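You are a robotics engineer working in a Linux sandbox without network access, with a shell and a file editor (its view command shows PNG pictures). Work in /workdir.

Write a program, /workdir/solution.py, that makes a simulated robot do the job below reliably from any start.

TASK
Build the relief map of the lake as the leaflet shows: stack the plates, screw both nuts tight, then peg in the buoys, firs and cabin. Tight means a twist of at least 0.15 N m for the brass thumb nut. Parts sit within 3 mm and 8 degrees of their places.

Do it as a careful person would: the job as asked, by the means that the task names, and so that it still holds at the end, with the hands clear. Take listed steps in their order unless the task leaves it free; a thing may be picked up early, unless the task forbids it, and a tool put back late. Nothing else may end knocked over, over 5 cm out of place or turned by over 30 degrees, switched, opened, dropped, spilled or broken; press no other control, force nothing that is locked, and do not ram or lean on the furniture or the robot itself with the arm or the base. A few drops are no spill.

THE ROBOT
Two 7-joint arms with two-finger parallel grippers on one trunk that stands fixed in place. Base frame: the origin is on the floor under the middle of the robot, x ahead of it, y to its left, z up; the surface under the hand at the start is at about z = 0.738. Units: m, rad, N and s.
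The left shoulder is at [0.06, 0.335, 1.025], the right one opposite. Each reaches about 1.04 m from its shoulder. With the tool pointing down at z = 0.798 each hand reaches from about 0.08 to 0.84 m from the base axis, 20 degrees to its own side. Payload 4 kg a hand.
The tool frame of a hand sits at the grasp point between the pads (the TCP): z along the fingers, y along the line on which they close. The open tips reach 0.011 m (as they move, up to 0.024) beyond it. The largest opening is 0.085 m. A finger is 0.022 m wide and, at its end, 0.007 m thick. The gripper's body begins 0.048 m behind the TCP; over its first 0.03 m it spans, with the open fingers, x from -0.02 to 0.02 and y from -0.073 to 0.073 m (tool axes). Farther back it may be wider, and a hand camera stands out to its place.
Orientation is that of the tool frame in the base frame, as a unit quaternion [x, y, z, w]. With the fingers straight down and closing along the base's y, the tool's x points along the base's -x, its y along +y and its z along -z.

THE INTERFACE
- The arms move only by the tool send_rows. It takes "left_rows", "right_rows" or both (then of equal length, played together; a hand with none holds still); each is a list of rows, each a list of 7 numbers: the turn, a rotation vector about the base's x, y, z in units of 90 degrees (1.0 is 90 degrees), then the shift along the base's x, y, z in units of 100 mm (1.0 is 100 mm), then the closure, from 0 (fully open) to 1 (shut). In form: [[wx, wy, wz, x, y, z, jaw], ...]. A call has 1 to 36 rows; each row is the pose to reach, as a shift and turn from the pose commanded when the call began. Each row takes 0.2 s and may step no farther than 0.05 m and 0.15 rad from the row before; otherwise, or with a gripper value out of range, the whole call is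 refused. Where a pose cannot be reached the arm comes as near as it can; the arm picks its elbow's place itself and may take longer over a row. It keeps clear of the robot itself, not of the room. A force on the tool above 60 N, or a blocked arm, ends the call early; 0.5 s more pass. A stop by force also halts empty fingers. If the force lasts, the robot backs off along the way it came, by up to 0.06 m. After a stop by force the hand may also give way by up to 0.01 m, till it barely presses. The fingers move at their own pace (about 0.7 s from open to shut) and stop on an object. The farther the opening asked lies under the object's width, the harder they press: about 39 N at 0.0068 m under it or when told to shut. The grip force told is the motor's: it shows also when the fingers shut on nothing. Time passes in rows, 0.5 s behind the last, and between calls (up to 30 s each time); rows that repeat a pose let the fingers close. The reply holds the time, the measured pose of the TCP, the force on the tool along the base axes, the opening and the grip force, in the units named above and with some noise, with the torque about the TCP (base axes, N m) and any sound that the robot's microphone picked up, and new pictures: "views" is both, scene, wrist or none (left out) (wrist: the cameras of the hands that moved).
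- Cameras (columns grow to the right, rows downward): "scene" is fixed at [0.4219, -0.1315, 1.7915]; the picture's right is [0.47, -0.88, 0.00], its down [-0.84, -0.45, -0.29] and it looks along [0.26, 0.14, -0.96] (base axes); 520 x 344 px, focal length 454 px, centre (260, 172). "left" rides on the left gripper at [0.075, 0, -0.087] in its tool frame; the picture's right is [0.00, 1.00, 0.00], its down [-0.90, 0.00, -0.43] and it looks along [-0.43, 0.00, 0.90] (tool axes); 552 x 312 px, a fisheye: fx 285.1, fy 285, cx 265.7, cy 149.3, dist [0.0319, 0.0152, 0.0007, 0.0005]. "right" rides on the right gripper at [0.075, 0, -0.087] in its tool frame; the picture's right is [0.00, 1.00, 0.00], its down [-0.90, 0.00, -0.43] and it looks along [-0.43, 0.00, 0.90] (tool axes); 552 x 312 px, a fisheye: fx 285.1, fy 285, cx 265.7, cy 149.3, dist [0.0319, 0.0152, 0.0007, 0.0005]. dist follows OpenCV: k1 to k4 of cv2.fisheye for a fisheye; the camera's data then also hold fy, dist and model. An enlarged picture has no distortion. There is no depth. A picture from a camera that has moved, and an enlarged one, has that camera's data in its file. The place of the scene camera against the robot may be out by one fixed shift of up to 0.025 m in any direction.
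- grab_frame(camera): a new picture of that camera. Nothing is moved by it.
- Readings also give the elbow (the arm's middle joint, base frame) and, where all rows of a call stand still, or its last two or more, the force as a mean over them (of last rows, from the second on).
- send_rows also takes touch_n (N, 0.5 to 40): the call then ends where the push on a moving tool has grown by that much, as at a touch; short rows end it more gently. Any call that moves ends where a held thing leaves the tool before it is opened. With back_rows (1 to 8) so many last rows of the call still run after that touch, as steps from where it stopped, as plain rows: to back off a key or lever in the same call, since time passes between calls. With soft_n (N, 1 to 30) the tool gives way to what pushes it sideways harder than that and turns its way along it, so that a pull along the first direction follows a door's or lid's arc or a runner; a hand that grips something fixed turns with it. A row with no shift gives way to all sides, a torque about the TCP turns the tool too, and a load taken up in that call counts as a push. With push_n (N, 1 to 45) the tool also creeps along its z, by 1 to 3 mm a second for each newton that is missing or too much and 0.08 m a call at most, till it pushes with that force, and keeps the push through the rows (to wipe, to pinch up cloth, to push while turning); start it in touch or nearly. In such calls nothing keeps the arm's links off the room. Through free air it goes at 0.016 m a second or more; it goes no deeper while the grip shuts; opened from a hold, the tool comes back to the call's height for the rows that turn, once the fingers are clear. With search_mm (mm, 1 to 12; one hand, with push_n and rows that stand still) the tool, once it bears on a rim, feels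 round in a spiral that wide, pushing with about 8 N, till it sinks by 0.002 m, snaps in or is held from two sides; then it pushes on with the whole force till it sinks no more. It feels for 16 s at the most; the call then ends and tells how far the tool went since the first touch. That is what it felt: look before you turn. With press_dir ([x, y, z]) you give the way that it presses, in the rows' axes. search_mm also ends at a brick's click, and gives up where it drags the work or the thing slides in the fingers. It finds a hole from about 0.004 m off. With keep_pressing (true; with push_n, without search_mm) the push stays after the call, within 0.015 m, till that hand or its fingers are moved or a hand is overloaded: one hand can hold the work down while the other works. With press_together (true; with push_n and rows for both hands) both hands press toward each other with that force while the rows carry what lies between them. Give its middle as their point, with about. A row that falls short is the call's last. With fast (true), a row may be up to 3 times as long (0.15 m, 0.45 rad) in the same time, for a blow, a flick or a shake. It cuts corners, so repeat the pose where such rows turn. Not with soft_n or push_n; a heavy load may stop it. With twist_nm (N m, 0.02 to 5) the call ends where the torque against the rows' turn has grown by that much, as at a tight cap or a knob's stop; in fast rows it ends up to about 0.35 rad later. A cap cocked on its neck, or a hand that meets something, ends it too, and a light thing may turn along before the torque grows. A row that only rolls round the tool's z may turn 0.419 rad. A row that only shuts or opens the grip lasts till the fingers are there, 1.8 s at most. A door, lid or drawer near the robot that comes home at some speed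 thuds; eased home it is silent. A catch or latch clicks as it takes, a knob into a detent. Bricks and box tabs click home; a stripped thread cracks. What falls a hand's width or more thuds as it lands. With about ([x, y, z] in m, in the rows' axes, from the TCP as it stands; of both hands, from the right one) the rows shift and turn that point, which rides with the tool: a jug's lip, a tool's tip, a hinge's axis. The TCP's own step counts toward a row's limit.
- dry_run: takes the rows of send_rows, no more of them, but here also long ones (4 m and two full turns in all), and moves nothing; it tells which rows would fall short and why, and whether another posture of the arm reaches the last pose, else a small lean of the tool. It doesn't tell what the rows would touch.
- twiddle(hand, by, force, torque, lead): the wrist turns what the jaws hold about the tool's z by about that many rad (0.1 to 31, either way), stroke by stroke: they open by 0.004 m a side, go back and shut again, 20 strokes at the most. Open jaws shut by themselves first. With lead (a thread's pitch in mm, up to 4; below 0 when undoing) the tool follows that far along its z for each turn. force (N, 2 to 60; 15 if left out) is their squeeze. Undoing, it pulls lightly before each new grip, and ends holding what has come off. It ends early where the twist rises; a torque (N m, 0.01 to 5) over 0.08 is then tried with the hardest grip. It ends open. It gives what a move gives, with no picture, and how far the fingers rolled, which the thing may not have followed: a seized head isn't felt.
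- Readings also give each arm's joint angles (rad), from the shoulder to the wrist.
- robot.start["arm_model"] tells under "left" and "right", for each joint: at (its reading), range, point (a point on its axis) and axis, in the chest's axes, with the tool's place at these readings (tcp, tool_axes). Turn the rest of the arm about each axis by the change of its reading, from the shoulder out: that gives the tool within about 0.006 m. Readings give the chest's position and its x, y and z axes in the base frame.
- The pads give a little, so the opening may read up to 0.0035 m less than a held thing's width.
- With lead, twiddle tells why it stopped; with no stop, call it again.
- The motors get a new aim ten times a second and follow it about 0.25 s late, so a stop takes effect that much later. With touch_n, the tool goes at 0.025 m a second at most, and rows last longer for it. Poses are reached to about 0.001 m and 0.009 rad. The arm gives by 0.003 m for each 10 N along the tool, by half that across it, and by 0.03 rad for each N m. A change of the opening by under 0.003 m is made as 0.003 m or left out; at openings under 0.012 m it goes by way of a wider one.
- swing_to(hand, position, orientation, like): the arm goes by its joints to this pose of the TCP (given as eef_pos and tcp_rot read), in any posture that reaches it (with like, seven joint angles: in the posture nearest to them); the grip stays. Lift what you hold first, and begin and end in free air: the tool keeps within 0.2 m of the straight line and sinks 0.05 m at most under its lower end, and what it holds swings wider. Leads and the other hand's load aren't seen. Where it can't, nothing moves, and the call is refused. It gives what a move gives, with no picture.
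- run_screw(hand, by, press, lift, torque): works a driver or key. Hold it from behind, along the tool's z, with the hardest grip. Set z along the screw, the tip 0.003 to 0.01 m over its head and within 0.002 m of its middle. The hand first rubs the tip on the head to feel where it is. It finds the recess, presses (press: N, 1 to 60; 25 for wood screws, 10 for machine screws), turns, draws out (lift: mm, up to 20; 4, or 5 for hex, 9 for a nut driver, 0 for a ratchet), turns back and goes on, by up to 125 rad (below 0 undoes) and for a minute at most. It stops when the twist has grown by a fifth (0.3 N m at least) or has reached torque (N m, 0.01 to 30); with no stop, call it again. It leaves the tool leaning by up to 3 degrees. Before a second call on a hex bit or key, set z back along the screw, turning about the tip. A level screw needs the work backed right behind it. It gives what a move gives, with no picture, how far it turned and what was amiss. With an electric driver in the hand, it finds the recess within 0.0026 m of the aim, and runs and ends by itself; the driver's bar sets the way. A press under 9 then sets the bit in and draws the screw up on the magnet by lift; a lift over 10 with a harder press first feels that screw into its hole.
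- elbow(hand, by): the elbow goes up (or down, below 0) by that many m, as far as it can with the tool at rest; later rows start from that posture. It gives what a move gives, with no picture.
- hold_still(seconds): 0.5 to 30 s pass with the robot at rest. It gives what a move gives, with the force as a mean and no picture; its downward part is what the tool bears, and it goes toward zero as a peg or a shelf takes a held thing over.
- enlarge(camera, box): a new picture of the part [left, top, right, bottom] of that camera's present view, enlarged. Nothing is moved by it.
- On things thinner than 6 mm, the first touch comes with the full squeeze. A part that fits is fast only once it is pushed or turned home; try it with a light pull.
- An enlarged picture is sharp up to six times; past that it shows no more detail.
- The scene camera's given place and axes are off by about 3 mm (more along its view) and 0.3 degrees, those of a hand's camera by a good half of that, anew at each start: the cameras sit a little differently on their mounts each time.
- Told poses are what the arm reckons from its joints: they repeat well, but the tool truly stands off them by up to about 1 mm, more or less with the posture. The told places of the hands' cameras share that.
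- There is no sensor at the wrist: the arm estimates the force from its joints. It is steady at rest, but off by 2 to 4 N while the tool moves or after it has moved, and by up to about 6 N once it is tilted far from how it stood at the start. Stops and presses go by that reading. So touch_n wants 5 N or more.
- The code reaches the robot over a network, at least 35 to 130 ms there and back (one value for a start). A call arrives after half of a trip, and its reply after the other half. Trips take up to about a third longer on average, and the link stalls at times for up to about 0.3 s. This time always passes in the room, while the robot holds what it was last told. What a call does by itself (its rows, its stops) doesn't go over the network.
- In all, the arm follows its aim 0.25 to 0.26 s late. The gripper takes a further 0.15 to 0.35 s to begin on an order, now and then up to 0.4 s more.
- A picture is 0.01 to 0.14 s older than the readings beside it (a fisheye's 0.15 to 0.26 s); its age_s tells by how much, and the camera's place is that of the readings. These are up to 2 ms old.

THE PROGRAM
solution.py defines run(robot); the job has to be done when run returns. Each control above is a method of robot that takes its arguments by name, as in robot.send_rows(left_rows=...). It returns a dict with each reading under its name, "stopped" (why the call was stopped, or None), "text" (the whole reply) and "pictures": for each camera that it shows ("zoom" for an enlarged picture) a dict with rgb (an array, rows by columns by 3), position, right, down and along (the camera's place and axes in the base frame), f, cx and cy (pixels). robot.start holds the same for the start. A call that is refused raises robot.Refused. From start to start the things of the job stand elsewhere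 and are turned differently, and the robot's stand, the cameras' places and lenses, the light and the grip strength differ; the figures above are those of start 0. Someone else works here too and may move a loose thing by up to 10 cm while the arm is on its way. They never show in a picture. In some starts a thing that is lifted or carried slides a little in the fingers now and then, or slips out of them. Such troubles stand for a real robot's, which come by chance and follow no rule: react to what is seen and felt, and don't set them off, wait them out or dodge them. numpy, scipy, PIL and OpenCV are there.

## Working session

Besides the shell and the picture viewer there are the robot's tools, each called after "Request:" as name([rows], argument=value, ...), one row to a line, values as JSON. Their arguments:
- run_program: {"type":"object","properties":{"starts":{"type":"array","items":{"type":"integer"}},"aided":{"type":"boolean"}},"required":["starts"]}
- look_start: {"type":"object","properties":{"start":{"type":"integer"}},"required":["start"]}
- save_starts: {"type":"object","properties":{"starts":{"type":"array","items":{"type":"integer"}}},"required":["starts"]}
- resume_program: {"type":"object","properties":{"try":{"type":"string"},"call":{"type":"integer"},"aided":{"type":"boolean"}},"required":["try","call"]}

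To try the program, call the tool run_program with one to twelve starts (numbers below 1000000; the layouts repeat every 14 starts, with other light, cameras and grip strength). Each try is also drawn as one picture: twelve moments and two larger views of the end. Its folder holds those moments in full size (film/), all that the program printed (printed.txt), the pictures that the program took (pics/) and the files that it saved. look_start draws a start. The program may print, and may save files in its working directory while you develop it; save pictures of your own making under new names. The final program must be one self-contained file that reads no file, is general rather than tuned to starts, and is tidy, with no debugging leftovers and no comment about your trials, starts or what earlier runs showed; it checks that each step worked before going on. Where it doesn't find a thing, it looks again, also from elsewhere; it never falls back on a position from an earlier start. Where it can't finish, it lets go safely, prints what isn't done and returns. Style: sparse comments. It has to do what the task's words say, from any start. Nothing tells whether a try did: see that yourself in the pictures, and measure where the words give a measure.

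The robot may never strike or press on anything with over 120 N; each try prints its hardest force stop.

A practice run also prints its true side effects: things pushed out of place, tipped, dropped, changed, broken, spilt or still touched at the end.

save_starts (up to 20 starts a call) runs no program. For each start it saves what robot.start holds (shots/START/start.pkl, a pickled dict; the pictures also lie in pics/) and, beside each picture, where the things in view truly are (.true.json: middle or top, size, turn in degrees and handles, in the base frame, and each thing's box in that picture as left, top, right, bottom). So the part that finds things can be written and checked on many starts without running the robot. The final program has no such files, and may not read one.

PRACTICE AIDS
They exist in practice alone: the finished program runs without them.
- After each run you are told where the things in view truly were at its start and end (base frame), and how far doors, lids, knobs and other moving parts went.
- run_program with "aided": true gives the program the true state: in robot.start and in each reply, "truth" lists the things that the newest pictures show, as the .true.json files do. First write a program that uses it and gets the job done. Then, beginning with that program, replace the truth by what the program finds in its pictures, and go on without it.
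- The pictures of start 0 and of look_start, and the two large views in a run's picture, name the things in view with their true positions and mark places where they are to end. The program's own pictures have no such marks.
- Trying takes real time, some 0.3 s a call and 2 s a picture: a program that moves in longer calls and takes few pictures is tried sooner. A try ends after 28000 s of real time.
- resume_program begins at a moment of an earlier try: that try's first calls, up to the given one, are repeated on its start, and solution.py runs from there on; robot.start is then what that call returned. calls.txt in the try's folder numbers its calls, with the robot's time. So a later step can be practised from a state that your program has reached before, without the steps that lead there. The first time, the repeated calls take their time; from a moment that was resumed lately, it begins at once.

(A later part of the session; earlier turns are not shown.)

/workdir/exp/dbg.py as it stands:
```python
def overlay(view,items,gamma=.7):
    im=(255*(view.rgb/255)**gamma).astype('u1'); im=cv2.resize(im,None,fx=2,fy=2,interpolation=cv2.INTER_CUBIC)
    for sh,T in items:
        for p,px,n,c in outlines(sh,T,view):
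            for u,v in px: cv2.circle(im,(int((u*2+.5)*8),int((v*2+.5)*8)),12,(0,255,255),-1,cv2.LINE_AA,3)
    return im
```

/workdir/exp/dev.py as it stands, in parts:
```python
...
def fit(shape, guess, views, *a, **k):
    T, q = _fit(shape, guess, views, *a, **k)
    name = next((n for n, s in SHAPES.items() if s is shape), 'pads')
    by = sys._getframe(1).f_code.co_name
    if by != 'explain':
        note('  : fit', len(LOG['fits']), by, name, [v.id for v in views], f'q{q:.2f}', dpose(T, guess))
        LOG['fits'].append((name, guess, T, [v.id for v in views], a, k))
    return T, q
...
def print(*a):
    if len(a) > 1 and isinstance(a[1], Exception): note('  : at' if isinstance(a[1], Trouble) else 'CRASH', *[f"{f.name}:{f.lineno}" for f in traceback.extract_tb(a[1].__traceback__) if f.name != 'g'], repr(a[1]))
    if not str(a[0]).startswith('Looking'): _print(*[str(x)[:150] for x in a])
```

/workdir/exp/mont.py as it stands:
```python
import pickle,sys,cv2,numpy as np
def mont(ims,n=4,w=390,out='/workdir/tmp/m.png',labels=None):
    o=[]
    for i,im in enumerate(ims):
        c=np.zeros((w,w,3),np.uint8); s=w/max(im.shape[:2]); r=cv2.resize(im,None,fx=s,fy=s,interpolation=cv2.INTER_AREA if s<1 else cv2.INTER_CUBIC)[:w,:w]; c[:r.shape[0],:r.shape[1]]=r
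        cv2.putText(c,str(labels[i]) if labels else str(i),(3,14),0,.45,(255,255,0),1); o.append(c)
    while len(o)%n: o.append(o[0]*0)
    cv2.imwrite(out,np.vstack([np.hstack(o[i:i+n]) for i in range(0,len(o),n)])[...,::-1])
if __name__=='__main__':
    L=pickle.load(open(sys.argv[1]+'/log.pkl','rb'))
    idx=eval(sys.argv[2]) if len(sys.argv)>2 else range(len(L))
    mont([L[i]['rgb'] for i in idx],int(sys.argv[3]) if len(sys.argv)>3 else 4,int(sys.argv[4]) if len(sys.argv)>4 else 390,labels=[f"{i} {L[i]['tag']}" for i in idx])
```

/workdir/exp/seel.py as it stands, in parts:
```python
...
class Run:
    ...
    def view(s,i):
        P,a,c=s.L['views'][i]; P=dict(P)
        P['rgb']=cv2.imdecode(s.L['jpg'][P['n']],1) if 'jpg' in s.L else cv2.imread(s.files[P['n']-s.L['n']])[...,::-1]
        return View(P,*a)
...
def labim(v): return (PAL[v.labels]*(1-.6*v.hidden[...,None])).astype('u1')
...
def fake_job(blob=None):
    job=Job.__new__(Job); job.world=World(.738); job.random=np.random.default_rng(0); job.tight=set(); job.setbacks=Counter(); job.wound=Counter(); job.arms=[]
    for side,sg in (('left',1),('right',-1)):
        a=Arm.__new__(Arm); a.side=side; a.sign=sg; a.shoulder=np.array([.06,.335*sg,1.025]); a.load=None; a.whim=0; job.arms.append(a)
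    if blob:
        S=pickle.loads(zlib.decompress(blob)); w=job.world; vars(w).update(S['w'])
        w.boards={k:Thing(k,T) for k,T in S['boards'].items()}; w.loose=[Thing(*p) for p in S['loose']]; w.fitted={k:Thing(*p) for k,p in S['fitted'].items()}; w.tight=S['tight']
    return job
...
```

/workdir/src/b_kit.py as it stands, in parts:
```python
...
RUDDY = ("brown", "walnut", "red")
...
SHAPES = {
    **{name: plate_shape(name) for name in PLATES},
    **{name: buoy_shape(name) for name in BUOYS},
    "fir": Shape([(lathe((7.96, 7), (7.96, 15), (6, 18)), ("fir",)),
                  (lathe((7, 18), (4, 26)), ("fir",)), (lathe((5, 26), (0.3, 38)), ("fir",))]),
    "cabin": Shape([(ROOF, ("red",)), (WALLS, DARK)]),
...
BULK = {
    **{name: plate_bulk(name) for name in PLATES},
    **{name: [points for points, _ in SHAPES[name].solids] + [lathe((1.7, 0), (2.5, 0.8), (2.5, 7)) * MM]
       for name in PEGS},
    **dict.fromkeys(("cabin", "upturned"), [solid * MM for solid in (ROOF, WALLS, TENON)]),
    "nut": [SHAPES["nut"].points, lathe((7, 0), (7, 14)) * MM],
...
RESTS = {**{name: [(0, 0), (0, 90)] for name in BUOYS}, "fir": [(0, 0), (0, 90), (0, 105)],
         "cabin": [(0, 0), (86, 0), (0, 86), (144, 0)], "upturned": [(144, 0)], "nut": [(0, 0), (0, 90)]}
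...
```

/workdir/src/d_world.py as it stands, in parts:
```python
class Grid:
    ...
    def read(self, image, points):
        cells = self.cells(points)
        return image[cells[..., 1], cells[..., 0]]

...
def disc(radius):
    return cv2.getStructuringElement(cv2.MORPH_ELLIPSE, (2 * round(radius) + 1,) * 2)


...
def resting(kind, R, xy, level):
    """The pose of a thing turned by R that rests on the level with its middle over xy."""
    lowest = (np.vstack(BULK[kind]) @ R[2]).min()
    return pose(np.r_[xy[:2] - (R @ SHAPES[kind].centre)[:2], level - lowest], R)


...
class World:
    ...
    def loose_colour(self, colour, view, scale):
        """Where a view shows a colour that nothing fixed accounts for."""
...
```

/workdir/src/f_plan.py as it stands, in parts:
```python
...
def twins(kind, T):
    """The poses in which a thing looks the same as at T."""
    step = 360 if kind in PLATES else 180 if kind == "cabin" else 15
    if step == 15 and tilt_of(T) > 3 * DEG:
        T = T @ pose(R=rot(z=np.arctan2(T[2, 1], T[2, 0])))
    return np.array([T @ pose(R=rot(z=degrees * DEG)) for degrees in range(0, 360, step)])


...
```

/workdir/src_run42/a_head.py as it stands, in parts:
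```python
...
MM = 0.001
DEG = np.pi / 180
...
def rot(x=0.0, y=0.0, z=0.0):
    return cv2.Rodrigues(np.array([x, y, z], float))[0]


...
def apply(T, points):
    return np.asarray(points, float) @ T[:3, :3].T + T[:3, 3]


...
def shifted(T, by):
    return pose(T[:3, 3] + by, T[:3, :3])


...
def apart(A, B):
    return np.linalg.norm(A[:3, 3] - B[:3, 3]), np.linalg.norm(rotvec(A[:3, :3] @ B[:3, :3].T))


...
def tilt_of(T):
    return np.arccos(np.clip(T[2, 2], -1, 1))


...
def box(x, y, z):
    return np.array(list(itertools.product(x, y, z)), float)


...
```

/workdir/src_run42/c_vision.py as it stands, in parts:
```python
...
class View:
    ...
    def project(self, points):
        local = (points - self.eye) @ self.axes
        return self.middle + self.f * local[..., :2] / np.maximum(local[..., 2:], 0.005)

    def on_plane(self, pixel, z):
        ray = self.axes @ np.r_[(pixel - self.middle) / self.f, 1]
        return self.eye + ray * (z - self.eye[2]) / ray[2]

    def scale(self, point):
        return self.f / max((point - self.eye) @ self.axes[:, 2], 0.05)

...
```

```bash
cd /workdir && sed -i "s/if by != 'explain':/if by != 'fitted':/" exp/dev.py && cat exp/see.py | head -30; cat exp/seel.py | head -40; sed -n 95,232p src/c_vision.py
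```

```text
exec(open('/workdir/exp/seel.py').read())
A=[a for a in sys.argv[1:] if a!='L']; r=Run(A[0]); ims=[];lab=[]
SHAPES['pads']=Shape([(p,DARK) for p in pads(FULL_OPENING)])
if A[1][0]=='v':
    for j in eval(A[1][1:]):
        v=r.view(j); F={f[0]:f for f in r.L['fits'] if j in f[3]}; ims.append(overlay(v,[(SHAPES[f[0]],f[2]) for f in F.values()])); lab.append(f'v{j}')
        if 'L' in sys.argv: ims.append(labim(v)); lab.append('')
else:
  for i in eval(A[1]):
    name,g,T,vs,a,k=r.L['fits'][i]; v=r.view(vs[-1]); ims.append(overlay(v,[(SHAPES[name],T)])); lab.append(f'f{i} v{vs[-1]} {name}')
    if 'L' in sys.argv: ims.append(labim(v)); lab.append('')
mont(ims,int(A[2]) if len(A)>2 else min(4,len(ims)),int(A[3]) if len(A)>3 else 350,labels=lab)
import pickle,time,sys,glob,os; sys.path.insert(0,"/workdir/exp")
for n in sorted(os.listdir('/workdir/src')): exec(compile(open(f'/workdir/src/{n}').read(),f'src/{n}','exec'))
exec(open('/workdir/exp/dbg.py').read())
from mont import mont
np.set_printoptions(suppress=True,linewidth=200)
pal={'wood':(200,170,120),'purple':(120,0,200),'blue':(0,80,255),'teal':(0,220,220),'green':(100,220,60),'fir':(0,90,0),'red':(255,0,0),'white':(255,255,255),'yellow':(255,255,0),'brass':(255,160,0),'knurl':(255,0,255),'walnut':(110,60,40),'brown':(60,30,0),'patch':(0,0,90),'grey':(110,110,110)}
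PAL=np.array([pal.get(c[0],(0,0,0)) for c in COLOURS],'u1')
def mm(v): return np.round(np.array(v)/MM,1).tolist()
def dpose(A,B): return f"d{mm(A[:3,3]-B[:3,3])} r{np.round(rotvec(A[:3,:3]@B[:3,:3].T)/DEG,1).tolist()}"
class Run:
    def __init__(s,r):
        s.dir=r if os.path.isdir(r) else glob.glob('/workdir/runs/%03d_start%s'%(int(r.split('/')[0]),r.split('/')[1]))[0]
        s.L=pickle.load(open(s.dir+'/log.pkl','rb')); s.files=sorted(glob.glob(s.dir+'/pics/*_zoom.png'),key=lambda f:int(os.path.basename(f).split('_')[0]))
    def view(s,i):
        P,a,c=s.L['views'][i]; P=dict(P)
        P['rgb']=cv2.imdecode(s.L['jpg'][P['n']],1) if 'jpg' in s.L else cv2.imread(s.files[P['n']-s.L['n']])[...,::-1]
        return View(P,*a)
    def refit(s,i):
        name,g,T,vs,a,k=s.L['fits'][i]; return fit(SHAPES[name],g,[s.view(v) for v in vs],*a,**k)
def labim(v): return (PAL[v.labels]*(1-.6*v.hidden[...,None])).astype('u1')
import zlib
def fake_job(blob=None):
    job=Job.__new__(Job); job.world=World(.738); job.random=np.random.default_rng(0); job.tight=set(); job.setbacks=Counter(); job.wound=Counter(); job.arms=[]
    for side,sg in (('left',1),('right',-1)):
        a=Arm.__new__(Arm); a.side=side; a.sign=sg; a.shoulder=np.array([.06,.335*sg,1.025]); a.load=None; a.whim=0; job.arms.append(a)
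    if blob:
        S=pickle.loads(zlib.decompress(blob)); w=job.world; vars(w).update(S['w'])
        w.boards={k:Thing(k,T) for k,T in S['boards'].items()}; w.loose=[Thing(*p) for p in S['loose']]; w.fitted={k:Thing(*p) for k,p in S['fitted'].items()}; w.tight=S['tight']
    return job
_d=open('/workdir/exp/dev.py').read(); exec(_d[_d.index('def desc'):_d.index('def trace')])
        inside = np.all((pixels > border) & (pixels < self.size - 1 - border), -1)
        column, row = np.moveaxis(np.clip(pixels + 0.5, 0, self.size - 1).astype(int), -1, 0)
        return inside & (self.hidden[row, column] == 0)

    @cached_property
    def labels(self):
        tone = tone_of(sharpened(cv2.GaussianBlur(self.rgb, (0, 0), 0.9))) - self.balance.astype(np.float32)
        costs = [np.square((tone - np.float32(mean)) / np.float32(spread)).sum(-1) + 2 * np.log(spread).sum()
                 for _, mean, spread in COLOURS]
        labels = np.uint8(np.argmin(costs, 0))
        wood, green, yellow, brass, knurl = map(COLOUR_NAMES.index, ("wood", "green", "yellow", "brass", "knurl"))
        # Highlights on brass lose their colour, and those on yellow paint look like brass.
        count, glares = cv2.connectedComponents(np.uint8((tone[..., 2] > 5.1) & np.isin(labels, (wood, green))))
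        rims = np.int32(cv2.dilate(np.float32(glares), np.ones((5, 5))))[glares == 0]
        votes = np.bincount(rims, np.isin(labels, (yellow, brass, knurl))[glares == 0] - 0.4, count)
        labels[(glares > 0) & (votes[glares] > 0)] = brass
        labels[(labels == brass) & (cv2.blur(np.float32(labels == yellow), (13, 13)) > 0.2)] = yellow
        return labels

    def mask(self, colours):
        return cv2.LUT(self.labels, np.resize(np.float32([name in colours for name in COLOUR_NAMES]), 256))

    def find_edges(self, pixels, normals, colours, span):
        """Offsets along the outward normals at which a region of these colours ends; nan for none."""
        steps = np.arange(-round(span) - 6, round(span) + 6.1, 0.5)
        line = pixels[:, None] + steps[None, :, None] * normals[:, None]
        across = normals[:, None, ::-1] * [1, -1]
        grids = [np.float32(line + side * across) for side in (-1.2, 0, 1.2)]

        def sample(image):
            return sum(cv2.remap(image, grid, None, cv2.INTER_LINEAR, borderMode=cv2.BORDER_REPLICATE)
                       for grid in grids) / 3

        slope = gaussian_filter1d(sample(self.rgb), 1.6, axis=1, order=1)
        if colours[0] in PLATES:
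            # Wood, cut edges and shadows differ only along this direction.
            wood = np.array([0.741, 0.571, 0.353])
            slope = slope - 0.9 * (slope @ wood)[..., None] * wood
        slope = np.linalg.norm(slope, axis=2)
        inside = outside = uniform_filter1d(sample(self.mask(colours)), 7, axis=1)
        if colours[0] in PEGS + ("brass",):
            # A round part loses its colour towards its rim.
            inside = np.maximum(inside, 0.8 * maximum_filter1d(inside, 2 * int(self.f * 0.014) + 1, axis=1,
                                                               origin=int(self.f * 0.014)))
            dark = uniform_filter1d(sample(self.mask(DARK + ("knurl",))), 7, axis=1)
            inside, outside = np.maximum(inside, 0.6 * dark), outside * (1 - 0.6 * dark)
        ending = inside[:, 6:-18] - outside[:, 18:-6]
        nearness = 1 - 0.5 * (steps[12:-12] / steps[-13]) ** 2
        rows = np.arange(len(pixels))
        best = np.argmax(slope[:, 12:-12] * ending * nearness, 1)
        found = ending[rows, best] > 0.3
        best = best + 12
        for _ in range(3):
            best = best + np.argmax([slope[rows, best + k] for k in (-1, 0, 1)], 0) - 1
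        before, peak, after = (slope[rows, best + k] for k in (-1, 0, 1))
        fraction = np.clip((after - before) / (4 * peak - 2 * before - 2 * after + 1e-6), -1, 1)
        return np.where(found & (peak > 0.8), steps[best] + 0.5 * fraction, np.nan)


def along_outline(view, corners, spacing):
    """Points on a closed polygon, spaced evenly in the picture, with their pixels and outward normals."""
    pixels = view.project(corners)
    sides = np.roll(pixels, -1, 0) - pixels
    lengths = np.linalg.norm(sides, axis=1) + 1e-9
    sense = np.sign(np.sum(pixels[:, 0] * sides[:, 1] - pixels[:, 1] * sides[:, 0]))
    near = np.all(abs(pixels + sides / 2 - view.size / 2) < (view.size + abs(sides)) / 2, 1)
    ends = np.r_[0, np.cumsum(np.minimum(lengths, 1000) * near + 1e-9)]
    count = max(int(ends[-1] / spacing), 12)
    place = np.interp((np.arange(count) + 0.5) * ends[-1] / count, ends, np.arange(len(ends)))
    side, part = place.astype(int), (place % 1)[:, None]
    points = corners[side] * (1 - part) + np.roll(corners, -1, 0)[side] * part
    return points, view.project(points), sense * sides[side, ::-1] * [1, -1] / lengths[side, None]


def outlines(shape, T, view):
    """The visible edges of a shape at pose T, as (points, pixels, normals, colours)."""
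    hulls = []
    for solid, _ in shape.solids:
        points = apply(T, solid)
        hulls.append(points[cv2.convexHull(np.float32(view.project(points)), returnPoints=False)[:, 0]])
    flat = [np.float32(view.project(hull)) for hull in hulls]
    spacing = np.clip(view.scale(T[:3, 3]) * shape.radius / 15, 2.5, 9)
    for index, (hull, (_, colours)) in enumerate(zip(hulls, shape.solids)):
        points, pixels, normals = along_outline(view, hull, spacing)
        keep = view.shows(pixels) & (apply(inverse(T), points)[:, 2] > shape.mirrors_below)
        for other, (_, other_colours) in enumerate(shape.solids):
            if other < index or (other > index and other_colours == colours):
                keep &= [cv2.pointPolygonTest(flat[other], tuple(pixel), False) < 0 for pixel in pixels + normals]
        if keep.any():
            yield points[keep], pixels[keep], normals[keep], colours
    for corners, colours, sign in shape.lines:
        points, pixels, normals = along_outline(view, apply(T, corners), spacing)
        keep = view.shows(pixels)
        if keep.any():
            yield points[keep], pixels[keep], sign * normals[keep], colours


def fit(shape, guess, views, reach, spread, axes=np.eye(3)):
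    """Moves a shape onto its edges in the views; gives the pose and the share of its edges that agree.

    The edges are sought within reach; spread is how far shift and turn, along the axes, may be off.
    """
    T = guess
    stiffness = np.kron(np.eye(2), axes.T) / np.asarray(spread)[:, None]
    for shrink in (1, 0.6, 0.3, 0.12, 0.05):
        matches, total = [], 0
        for view in views:
            scale = view.scale(apply(T, shape.centre))
            span = max(reach * shrink * scale, 2.5)
            noise = max(span / 6, (0.08 if len(views) == 1 else 0.2) * MM * scale)
            for points, pixels, normals, colours in outlines(shape, T, view):
                offsets = view.find_edges(pixels, normals, colours, span)
                ok = ~np.isnan(offsets)
                total += len(ok)
                aims = np.sum(pixels * normals, 1) + offsets
                matches.append((view, apply(inverse(T), points[ok]), normals[ok], aims[ok], noise))
        if sum(len(match[1]) for match in matches) < 8:
            return guess, 0.0
        for _ in range(5):
            centre = apply(T, shape.centre)
            slopes, errors = [], []
            for view, local, normals, aims, noise in matches:
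                points = apply(T, local)
                seen = (points - view.eye) @ view.axes
                pull = np.c_[normals, -np.sum(normals * seen[:, :2], 1) / seen[:, 2]] @ view.axes.T
                pull *= view.f / seen[:, 2:] / noise
                slopes.append(np.c_[pull, np.cross(points - centre, pull)])
                errors.append((aims - np.sum(view.project(points) * normals, 1)) / noise)
            slopes, errors = np.vstack(slopes), np.concatenate(errors)
            # Neighbouring edge points err together, so many of them count as few.
            weighted = slopes.T / (1 + errors ** 2 / 2) ** 2 / np.sqrt(len(errors))
            drift = np.r_[centre - apply(guess, shape.centre), rotvec(T[:3, :3] @ guess[:3, :3].T)]
            spring = stiffness.T @ stiffness
            step = np.linalg.solve(weighted @ slopes + spring, weighted @ errors - spring @ drift)
            T = shifted(turned(T, rot(*step[3:]), centre), step[:3])
    return T, np.sum(abs(errors) < 3) / total
```

```bash
cd /workdir && cat > tmp/l.py <<'E'
exec(open('/workdir/exp/seel.py').read())
ims=[];lab=[]
for r,fs in (('44/119',[675,676]),('44/118',[890,905,906]),('44/112',[746])):
    R=Run(r)
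    for i in fs:
        name,g,T,vs,a,k=R.L['fits'][i]; v=R.view(vs[-1]); p=v.project(apply(T,SHAPES[name].centre)); h=int(v.scale(T[:3,3])*.026)
        for I in (overlay(v,[(SHAPES[name],T)]),labim(v)):
            I=np.ascontiguousarray(I); s=I.shape[0]/552
            ims.append(cv2.getRectSubPix(I.astype('u1'),(int(2*h*s),)*2,tuple(p*s))); lab.append(f'{r} {i}')
mont(ims,6,230,labels=lab)
E
python3 tmp/l.py
```

```text
(no output)
```

View /workdir/tmp/m.png

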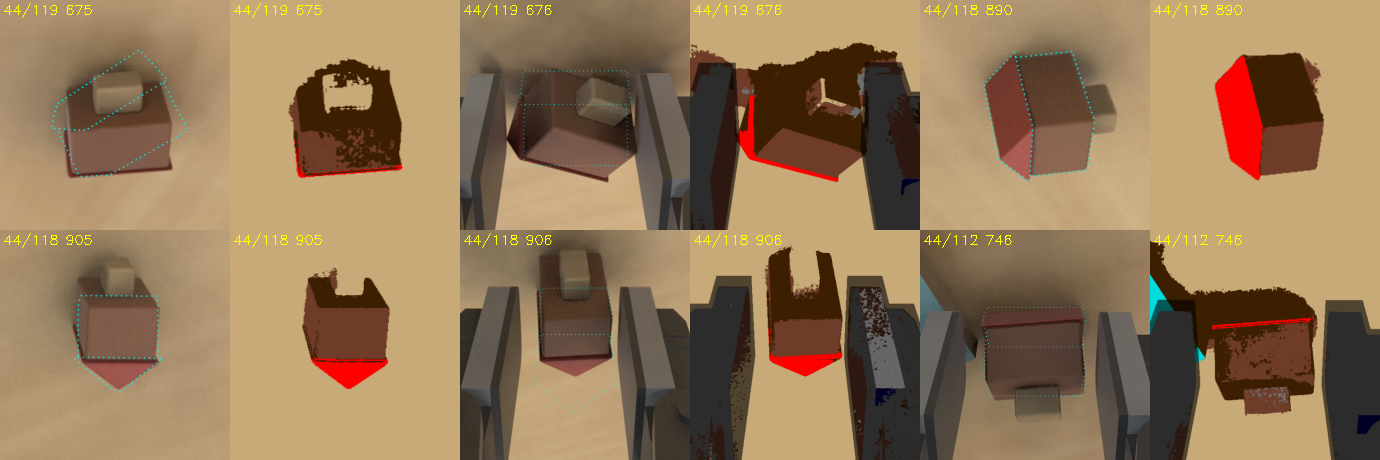

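```bash
cd /workdir && cp -r src src_run44 && sed -n 1,95p src/c_vision.py
```

```text
# Mean and spread of log(R/G), log(B/G) and log(G), with the table as the white balance.
TABLE_TONE = np.array([0.26, -0.48, 4.85])
COLOURS = [
    ("wood", (0.27, -0.49, 4.80), (0.05, 0.07, 0.40)),
    ("purple", (0.13, 0.26, 4.15), (0.06, 0.10, 0.40)),
    ("blue", (-0.20, 0.17, 4.55), (0.07, 0.08, 0.40)),
    ("teal", (-0.28, -0.13, 4.85), (0.07, 0.07, 0.35)),
    ("green", (-0.07, -0.55, 4.75), (0.055, 0.08, 0.30)),
    ("green", (-0.055, -0.48, 4.10), (0.035, 0.06, 0.22)),
    ("fir", (-0.26, -0.47, 3.65), (0.11, 0.14, 0.38)),
    ("red", (1.08, -0.40, 3.70), (0.17, 0.22, 0.50)),
    ("white", (0.12, -0.22, 4.95), (0.05, 0.07, 0.28)),
    ("yellow", (0.27, -1.35, 4.70), (0.08, 0.19, 0.35)),
    ("brass", (0.26, -0.85, 5.05), (0.06, 0.09, 0.30)),
    ("knurl", (0.52, -1.15, 4.25), (0.10, 0.22, 0.35)),
    ("walnut", (0.34, -0.27, 4.10), (0.09, 0.08, 0.35)),
    ("brown", (0.45, -0.55, 3.55), (0.14, 0.16, 0.35)),
    ("patch", (0.03, 0.08, 3.95), (0.05, 0.07, 0.30)),
    ("grey", (0.11, -0.18, 3.65), (0.08, 0.13, 0.42)),
]
COLOUR_NAMES = [name for name, _, _ in COLOURS]


def tone_of(rgb):
    log = np.log(rgb + 6)
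    return np.stack([log[..., 0] - log[..., 1], log[..., 2] - log[..., 1], log[..., 1]], -1)


def sharpened(image):
    """Gives each pixel on a blurred edge the value of the nearer side."""
    steepness = np.sqrt(sum(np.square(slope).sum(-1) for slope in np.gradient(image, axis=(0, 1))))
    uphill = np.array(np.gradient(cv2.GaussianBlur(steepness, (0, 0), 1)))
    rows, columns = np.indices(steepness.shape, np.float32) - 2.2 * uphill / (np.linalg.norm(uphill, axis=0) + 0.1)
    return cv2.remap(image, columns, rows, cv2.INTER_LINEAR, borderMode=cv2.BORDER_REPLICATE)


def white_balance(view):
    """How the commonest wood-like tone in the view differs from the table's."""
    tones = tone_of(cv2.blur(view.rgb, (7, 7)))[view.hidden == 0][::17] - TABLE_TONE
    balance = np.zeros(3)
    for width in (3, 2, 1, 1, 1):
        weights = np.exp(-np.square((tones - balance) / np.array([0.08, 0.12, 0.3]) / width).sum(1))
        balance = np.average(tones, 0, weights + 1e-12)
    return balance


def camera_pose(picture):
    return pose(picture["position"], rot(*rotvec(np.c_[picture["right"], picture["down"], picture["along"]])))


class View:
    """A pinhole picture, the poses of tool and camera, and the solids that hide parts of it."""

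    def __init__(self, picture, tool, mount, balance, hand):
        camera = tool @ mount
        self.tool = tool
        self.rgb = picture["rgb"].astype(np.float32)
        self.f = picture["f"]
        self.middle = np.array([picture["cx"], picture["cy"]]) - 0.5
        self.size = np.array(self.rgb.shape[1::-1])
        self.eye, self.axes = camera[:3, 3], camera[:3, :3]
        self.balance, self.hand = balance, hand

    def behind(self, solids):
        view = copy.copy(self)
        view.hidden = self.hidden | cv2.dilate(self.draw(solids), np.ones((7, 7), np.uint8))
        view.labels = self.labels
        return view

    def project(self, points):
        local = (points - self.eye) @ self.axes
        return self.middle + self.f * local[..., :2] / np.maximum(local[..., 2:], 0.005)

    def on_plane(self, pixel, z):
        ray = self.axes @ np.r_[(pixel - self.middle) / self.f, 1]
        return self.eye + ray * (z - self.eye[2]) / ray[2]

    def scale(self, point):
        return self.f / max((point - self.eye) @ self.axes[:, 2], 0.05)

    def draw(self, solids, corner=(0, 0), size=None):
        width, height = self.size if size is None else size
        image = np.zeros((height, width), np.uint8)
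        for solid in solids:
            pixels = np.clip(self.project(solid) - corner, -3e4, 3e4)
            cv2.fillConvexPoly(image, cv2.convexHull(np.int32(pixels * 8)), 1, shift=3)
        return image

    @cached_property
    def hidden(self):
        margin = 2 * int(self.f * 0.003) + 5
        return cv2.dilate(self.draw(self.hand), np.ones((margin, margin), np.uint8))

    def shows(self, pixels, border=4):
        inside = np.all((pixels > border) & (pixels < self.size - 1 - border), -1)
```

```bash
cd /workdir && cat > tmp/cr.py <<'E'
exec(open('/workdir/exp/seel.py').read())
from scipy.spatial import ConvexHull
def grain(view):
    if not hasattr(view,'_grain'):
        down, right = np.gradient(np.log(cv2.GaussianBlur(view.rgb, (0, 0), 1.2) + 6), axis=(0, 1))
        slope = right + 1j * down
        view._grain = (slope ** 2).mean(-1) / ((abs(slope) ** 2).mean(-1) + EPS ** 2)
    return view._grain
EPS=.012
PLANES=[np.unique(ConvexHull(s).equations.round(7),axis=0) for s in BULK['cabin']]
CRE=[]
for s,pl in zip(BULK['cabin'],PLANES):
    on=abs(s@pl[:,:3].T+pl[:,3])<1e-6
    for i,j in itertools.combinations(range(len(s)),2):
        if (on[i]&on[j]).sum()==2:
            p=np.linspace(s[i],s[j],int(np.linalg.norm(s[i]-s[j])/(2*MM))+1); CRE+=list(zip(p[:-1],p[1:]))
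CRE=np.array(CRE)
def visible(eye):
    mid=CRE.mean(1); ray=eye-mid; ray/=np.linalg.norm(ray,axis=1,keepdims=True)
    pts=mid+np.r_[.3,np.arange(1,25,2)][:,None,None]*MM*ray
    return CRE[~np.any([(pts@pl[:,:3].T+pl[:,3]<0).all(-1).any(0) for pl in PLANES],0)]
def score(T,shifts,views):
    tot=0
    for v in views:
        e=apply(T,visible(apply(inverse(T),v.eye))); px=v.project(e); d=(px[:,1]-px[:,0])@[1,1j]
        P=px.mean(1)+(v.project(T[:3,3]+shifts)-v.project(T[:3,3]))[:,None]
        c,r=np.moveaxis(np.clip(P+.5,0,v.size-1).astype(int),-1,0)
        tot=tot-((grain(v)*(1-v.hidden))[r,c]*np.conj(d)/d).real.mean(1)
    return tot/len(views)
def match(xy,level,views,R=6,step=.6):
    shifts=box(np.arange(-R,R+.1,step),np.arange(-R,R+.1,step),[0])*MM; out=[]
    for v in views: v._grain=grain(v)*(1-v.hidden)
    for a in RESTS['cabin']:
        for deg in range(0,360,5):
            T=resting('cabin',rot(z=deg*DEG)@rot(*np.multiply(a,DEG)),xy,level); s=score(T,shifts,views); out.append((s.max(),a,deg,shifted(T,shifts[s.argmax()])))
    out.sort(key=lambda o:-o[0]); b=out[0]
    second=next(o for o in out if min(apart(o[3],t)[1] for t in twins('cabin',b[3]))>17*DEG)
    return b,second
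E
sed -i 's/((grain(v)\*(1-v.hidden))\[r,c\]/(grain(v)[r,c]/' tmp/cr.py
cat > tmp/l.py <<'E'
exec(open('/workdir/tmp/cr.py').read())
for r in ('44/119','44/118','44/112','44/116'):
    R=Run(r); txt=R.L['txt']; table=.738; o=[]
    for l in txt:
        w=l.split()
        if w[1]=='world': table=float(w[2])
        if 'refine_part cabin [' in l:
            name,g,T,vs,a,k=R.L['fits'][int(w[3])]
            if tilt_of(T)<.3: continue
            t=time.time(); b,s=match(apply(T,SHAPES['cabin'].centre),table,[R.view(v) for v in vs])
            o.append(f"{w[3]}:t{tilt_of(T)/DEG:.0f}>{b[1][0]} {b[0]:.2f}/{s[0]:.2f} {min(apart(b[3],x)[1] for x in twins('cabin',T))/DEG:.0f}d {apart(b[3],T)[0]/MM:.1f}")
    print(r,'; '.join(o),round(time.time()-t,1))
E
python3 tmp/l.py
```

```text
44/119 242:t85>86 0.74/0.38 1d 1.3; 417:t143>144 0.73/0.43 1d 0.5; 424:t86>86 0.82/0.45 1d 0.9; 675:t145>86 0.72/0.40 132d 24.6; 1130:t144>86 0.68/0.38 132d 25.7; 1565:t145>86 0.74/0.44 132d 27.0; 2037:t144>86 0.69/0.45 130d 28.7; 2216:t145>86 0.75/0.40 130d 27.4; 2699:t144>86 0.71/0.41 133d 24.3 1.0
44/118 120:t86>86 0.72/0.37 0d 1.6; 555:t143>144 0.70/0.43 1d 1.2; 562:t85>86 0.82/0.38 1d 0.4; 890:t86>0 0.79/0.41 2d 0.3; 905:t61>0 0.71/0.33 25d 4.4; 1122:t86>0 0.74/0.36 1d 1.1; 1137:t65>0 0.73/0.30 22d 3.8; 1386:t86>0 0.71/0.34 1d 1.4; 1401:t67>0 0.66/0.32 20d 6.0; 1631:t86>0 0.77/0.36 2d 0.5; 1646:t61>0 0.73/0.32 26d 4.6; 1752:t85>0 0.76/0.37 1d 0.2; 1945:t87>86 0.71/0.47 1d 0.2; 2187:t144>144 0.75/0.41 2d 0.3; 2194:t86>86 0.82/0.37 0d 0.1; 2494:t87>86 0.75/0.38 1d 0.4 1.0
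44/112 118:t86>86 0.69/0.34 0d 1.3; 379:t143>144 0.76/0.53 1d 0.3; 386:t84>86 0.73/0.35 2d 0.5; 745:t143>144 0.69/0.40 5d 1.8; 1014:t144>144 0.69/0.37 3d 1.8; 1267:t143>144 0.61/0.36 6d 2.1; 1275:t85>86 0.72/0.39 1d 1.7; 1703:t87>86 0.76/0.48 1d 0.1; 1946:t143>144 0.70/0.40 2d 1.5; 1953:t85>86 0.78/0.38 1d 0.5; 2511:t86>0 0.80/0.26 0d 0.1; 2516:t85>0 0.82/0.31 1d 0.3; 2612:t85>0 0.76/0.34 3d 0.9 1.1
44/116 227:t86>86 0.77/0.47 1d 0.1; 909:t143>144 0.73/0.41 1d 1.0; 917:t85>86 0.84/0.39 1d 0.5; 1047:t85>86 0.77/0.37 2d 0.7 1.1
```

```bash
cd /workdir; cat > tmp/l.py <<'E'
exec(open('/workdir/tmp/cr.py').read())
def spots(w,V):
    for v in V:
        scale=v.scale(v.on_plane(v.size/2,w.table)); m=w.loose_colour(RUDDY,v,scale)
        n,lab,st,mid=cv2.connectedComponentsWithStats(cv2.morphologyEx(m,cv2.MORPH_OPEN,disc(.004*scale)))
        for i in range(1,n):
            p=v.on_plane(mid[i],w.table+.01); a=st[i,4]/(v.scale(p)*MM)**2
            if 120<a<1500 and w.grid.read(w.tabletop,p): yield v,p,a
for r,calls in (('44/116',[135]),('44/119',[278]),('44/118',[267]),('44/115',[106]),('44/117',[533])):
    R=Run(r)
    for c in calls:
        blob=[b for cc,b in R.L['states'] if cc==c][0]; w=fake_job(blob).world
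        ids=[i for i,x in enumerate(R.L['views']) if c-28<=x[2]<=c]; V=[R.view(i) for i in ids]; o=[]; t=time.time()
        for v,p,a in spots(w,V):
            b,s=match(p,w.table,[v],7,.7); o.append((round(b[0],2),f"{np.round(p[:2]/MM).astype(int)} a{a:.0f} {b[1]} y{b[2]} /{s[0]:.2f} sc{v.scale(p)*MM:.1f}"))
        print(r,c,len(V),len(o),round(time.time()-t)); [print('   ',*x) for x in sorted(o)[::-1][:7]]
E
python3 tmp/l.py
```

```text
44/116 135 12 27 14
    0.68 [333  32] a559 (0, 0) y330 /0.65 sc1.3
    0.67 [336  24] a545 (144, 0) y150 /0.50 sc1.3
    0.54 [ 247 -342] a167 (144, 0) y275 /0.46 sc1.2
    0.5 [ 691 -560] a988 (144, 0) y5 /0.33 sc1.3
    0.43 [ 746 -495] a212 (144, 0) y0 /0.34 sc1.6
    0.42 [ 893 -532] a194 (144, 0) y5 /0.34 sc1.4
    0.4 [794 399] a160 (86, 0) y350 /0.39 sc1.4
44/119 278 12 9 6
    0.6 [382 409] a499 (86, 0) y205 /0.59 sc1.4
    0.49 [571 -38] a286 (0, 0) y0 /0.42 sc1.8
    0.45 [ 686 -606] a588 (144, 0) y5 /0.45 sc1.3
    0.45 [ 239 -246] a222 (144, 0) y280 /0.33 sc1.2
    0.43 [ 605 -155] a155 (86, 0) y15 /0.41 sc1.4
    0.42 [ 772 -583] a210 (144, 0) y5 /0.40 sc1.6
    0.42 [ 234 -232] a867 (144, 0) y275 /0.36 sc1.2
44/118 267 12 16 9
    0.58 [420 105] a499 (0, 86) y155 /0.47 sc1.4
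    0.44 [575  17] a326 (144, 0) y180 /0.43 sc1.4
    0.44 [425 103] a449 (0, 0) y155 /0.44 sc1.3
    0.37 [551  15] a843 (144, 0) y175 /0.31 sc1.7
    0.37 [ 788 -555] a244 (144, 0) y15 /0.34 sc1.6
    0.37 [ 756 -564] a433 (144, 0) y0 /0.29 sc1.6
    0.34 [768 257] a193 (0, 86) y120 /0.33 sc1.6
44/115 106 12 6 4
    0.61 [394  62] a517 (144, 0) y60 /0.54 sc1.4
    0.61 [392  56] a716 (0, 0) y60 /0.58 sc1.4
    0.36 [ 458 -201] a162 (0, 86) y200 /0.31 sc1.6
    0.35 [ 629 -132] a175 (0, 86) y160 /0.34 sc1.5
    0.31 [561 -57] a397 (144, 0) y150 /0.23 sc1.8
    0.3 [ 456 -201] a165 (0, 86) y215 /0.28 sc1.3
44/117 533 12 11 7
    0.69 [399 355] a425 (0, 0) y230 /0.66 sc1.4
    0.4 [ 859 -585] a186 (144, 0) y355 /0.30 sc1.4
    0.38 [648 357] a146 (144, 0) y170 /0.36 sc1.4
    0.38 [537 226] a128 (0, 86) y140 /0.34 sc1.3
    0.37 [ 749 -581] a226 (144, 0) y5 /0.29 sc1.5
    0.36 [539 226] a141 (0, 86) y240 /0.31 sc1.7
    0.33 [551 -19] a748 (144, 0) y155 /0.23 sc1.7
```

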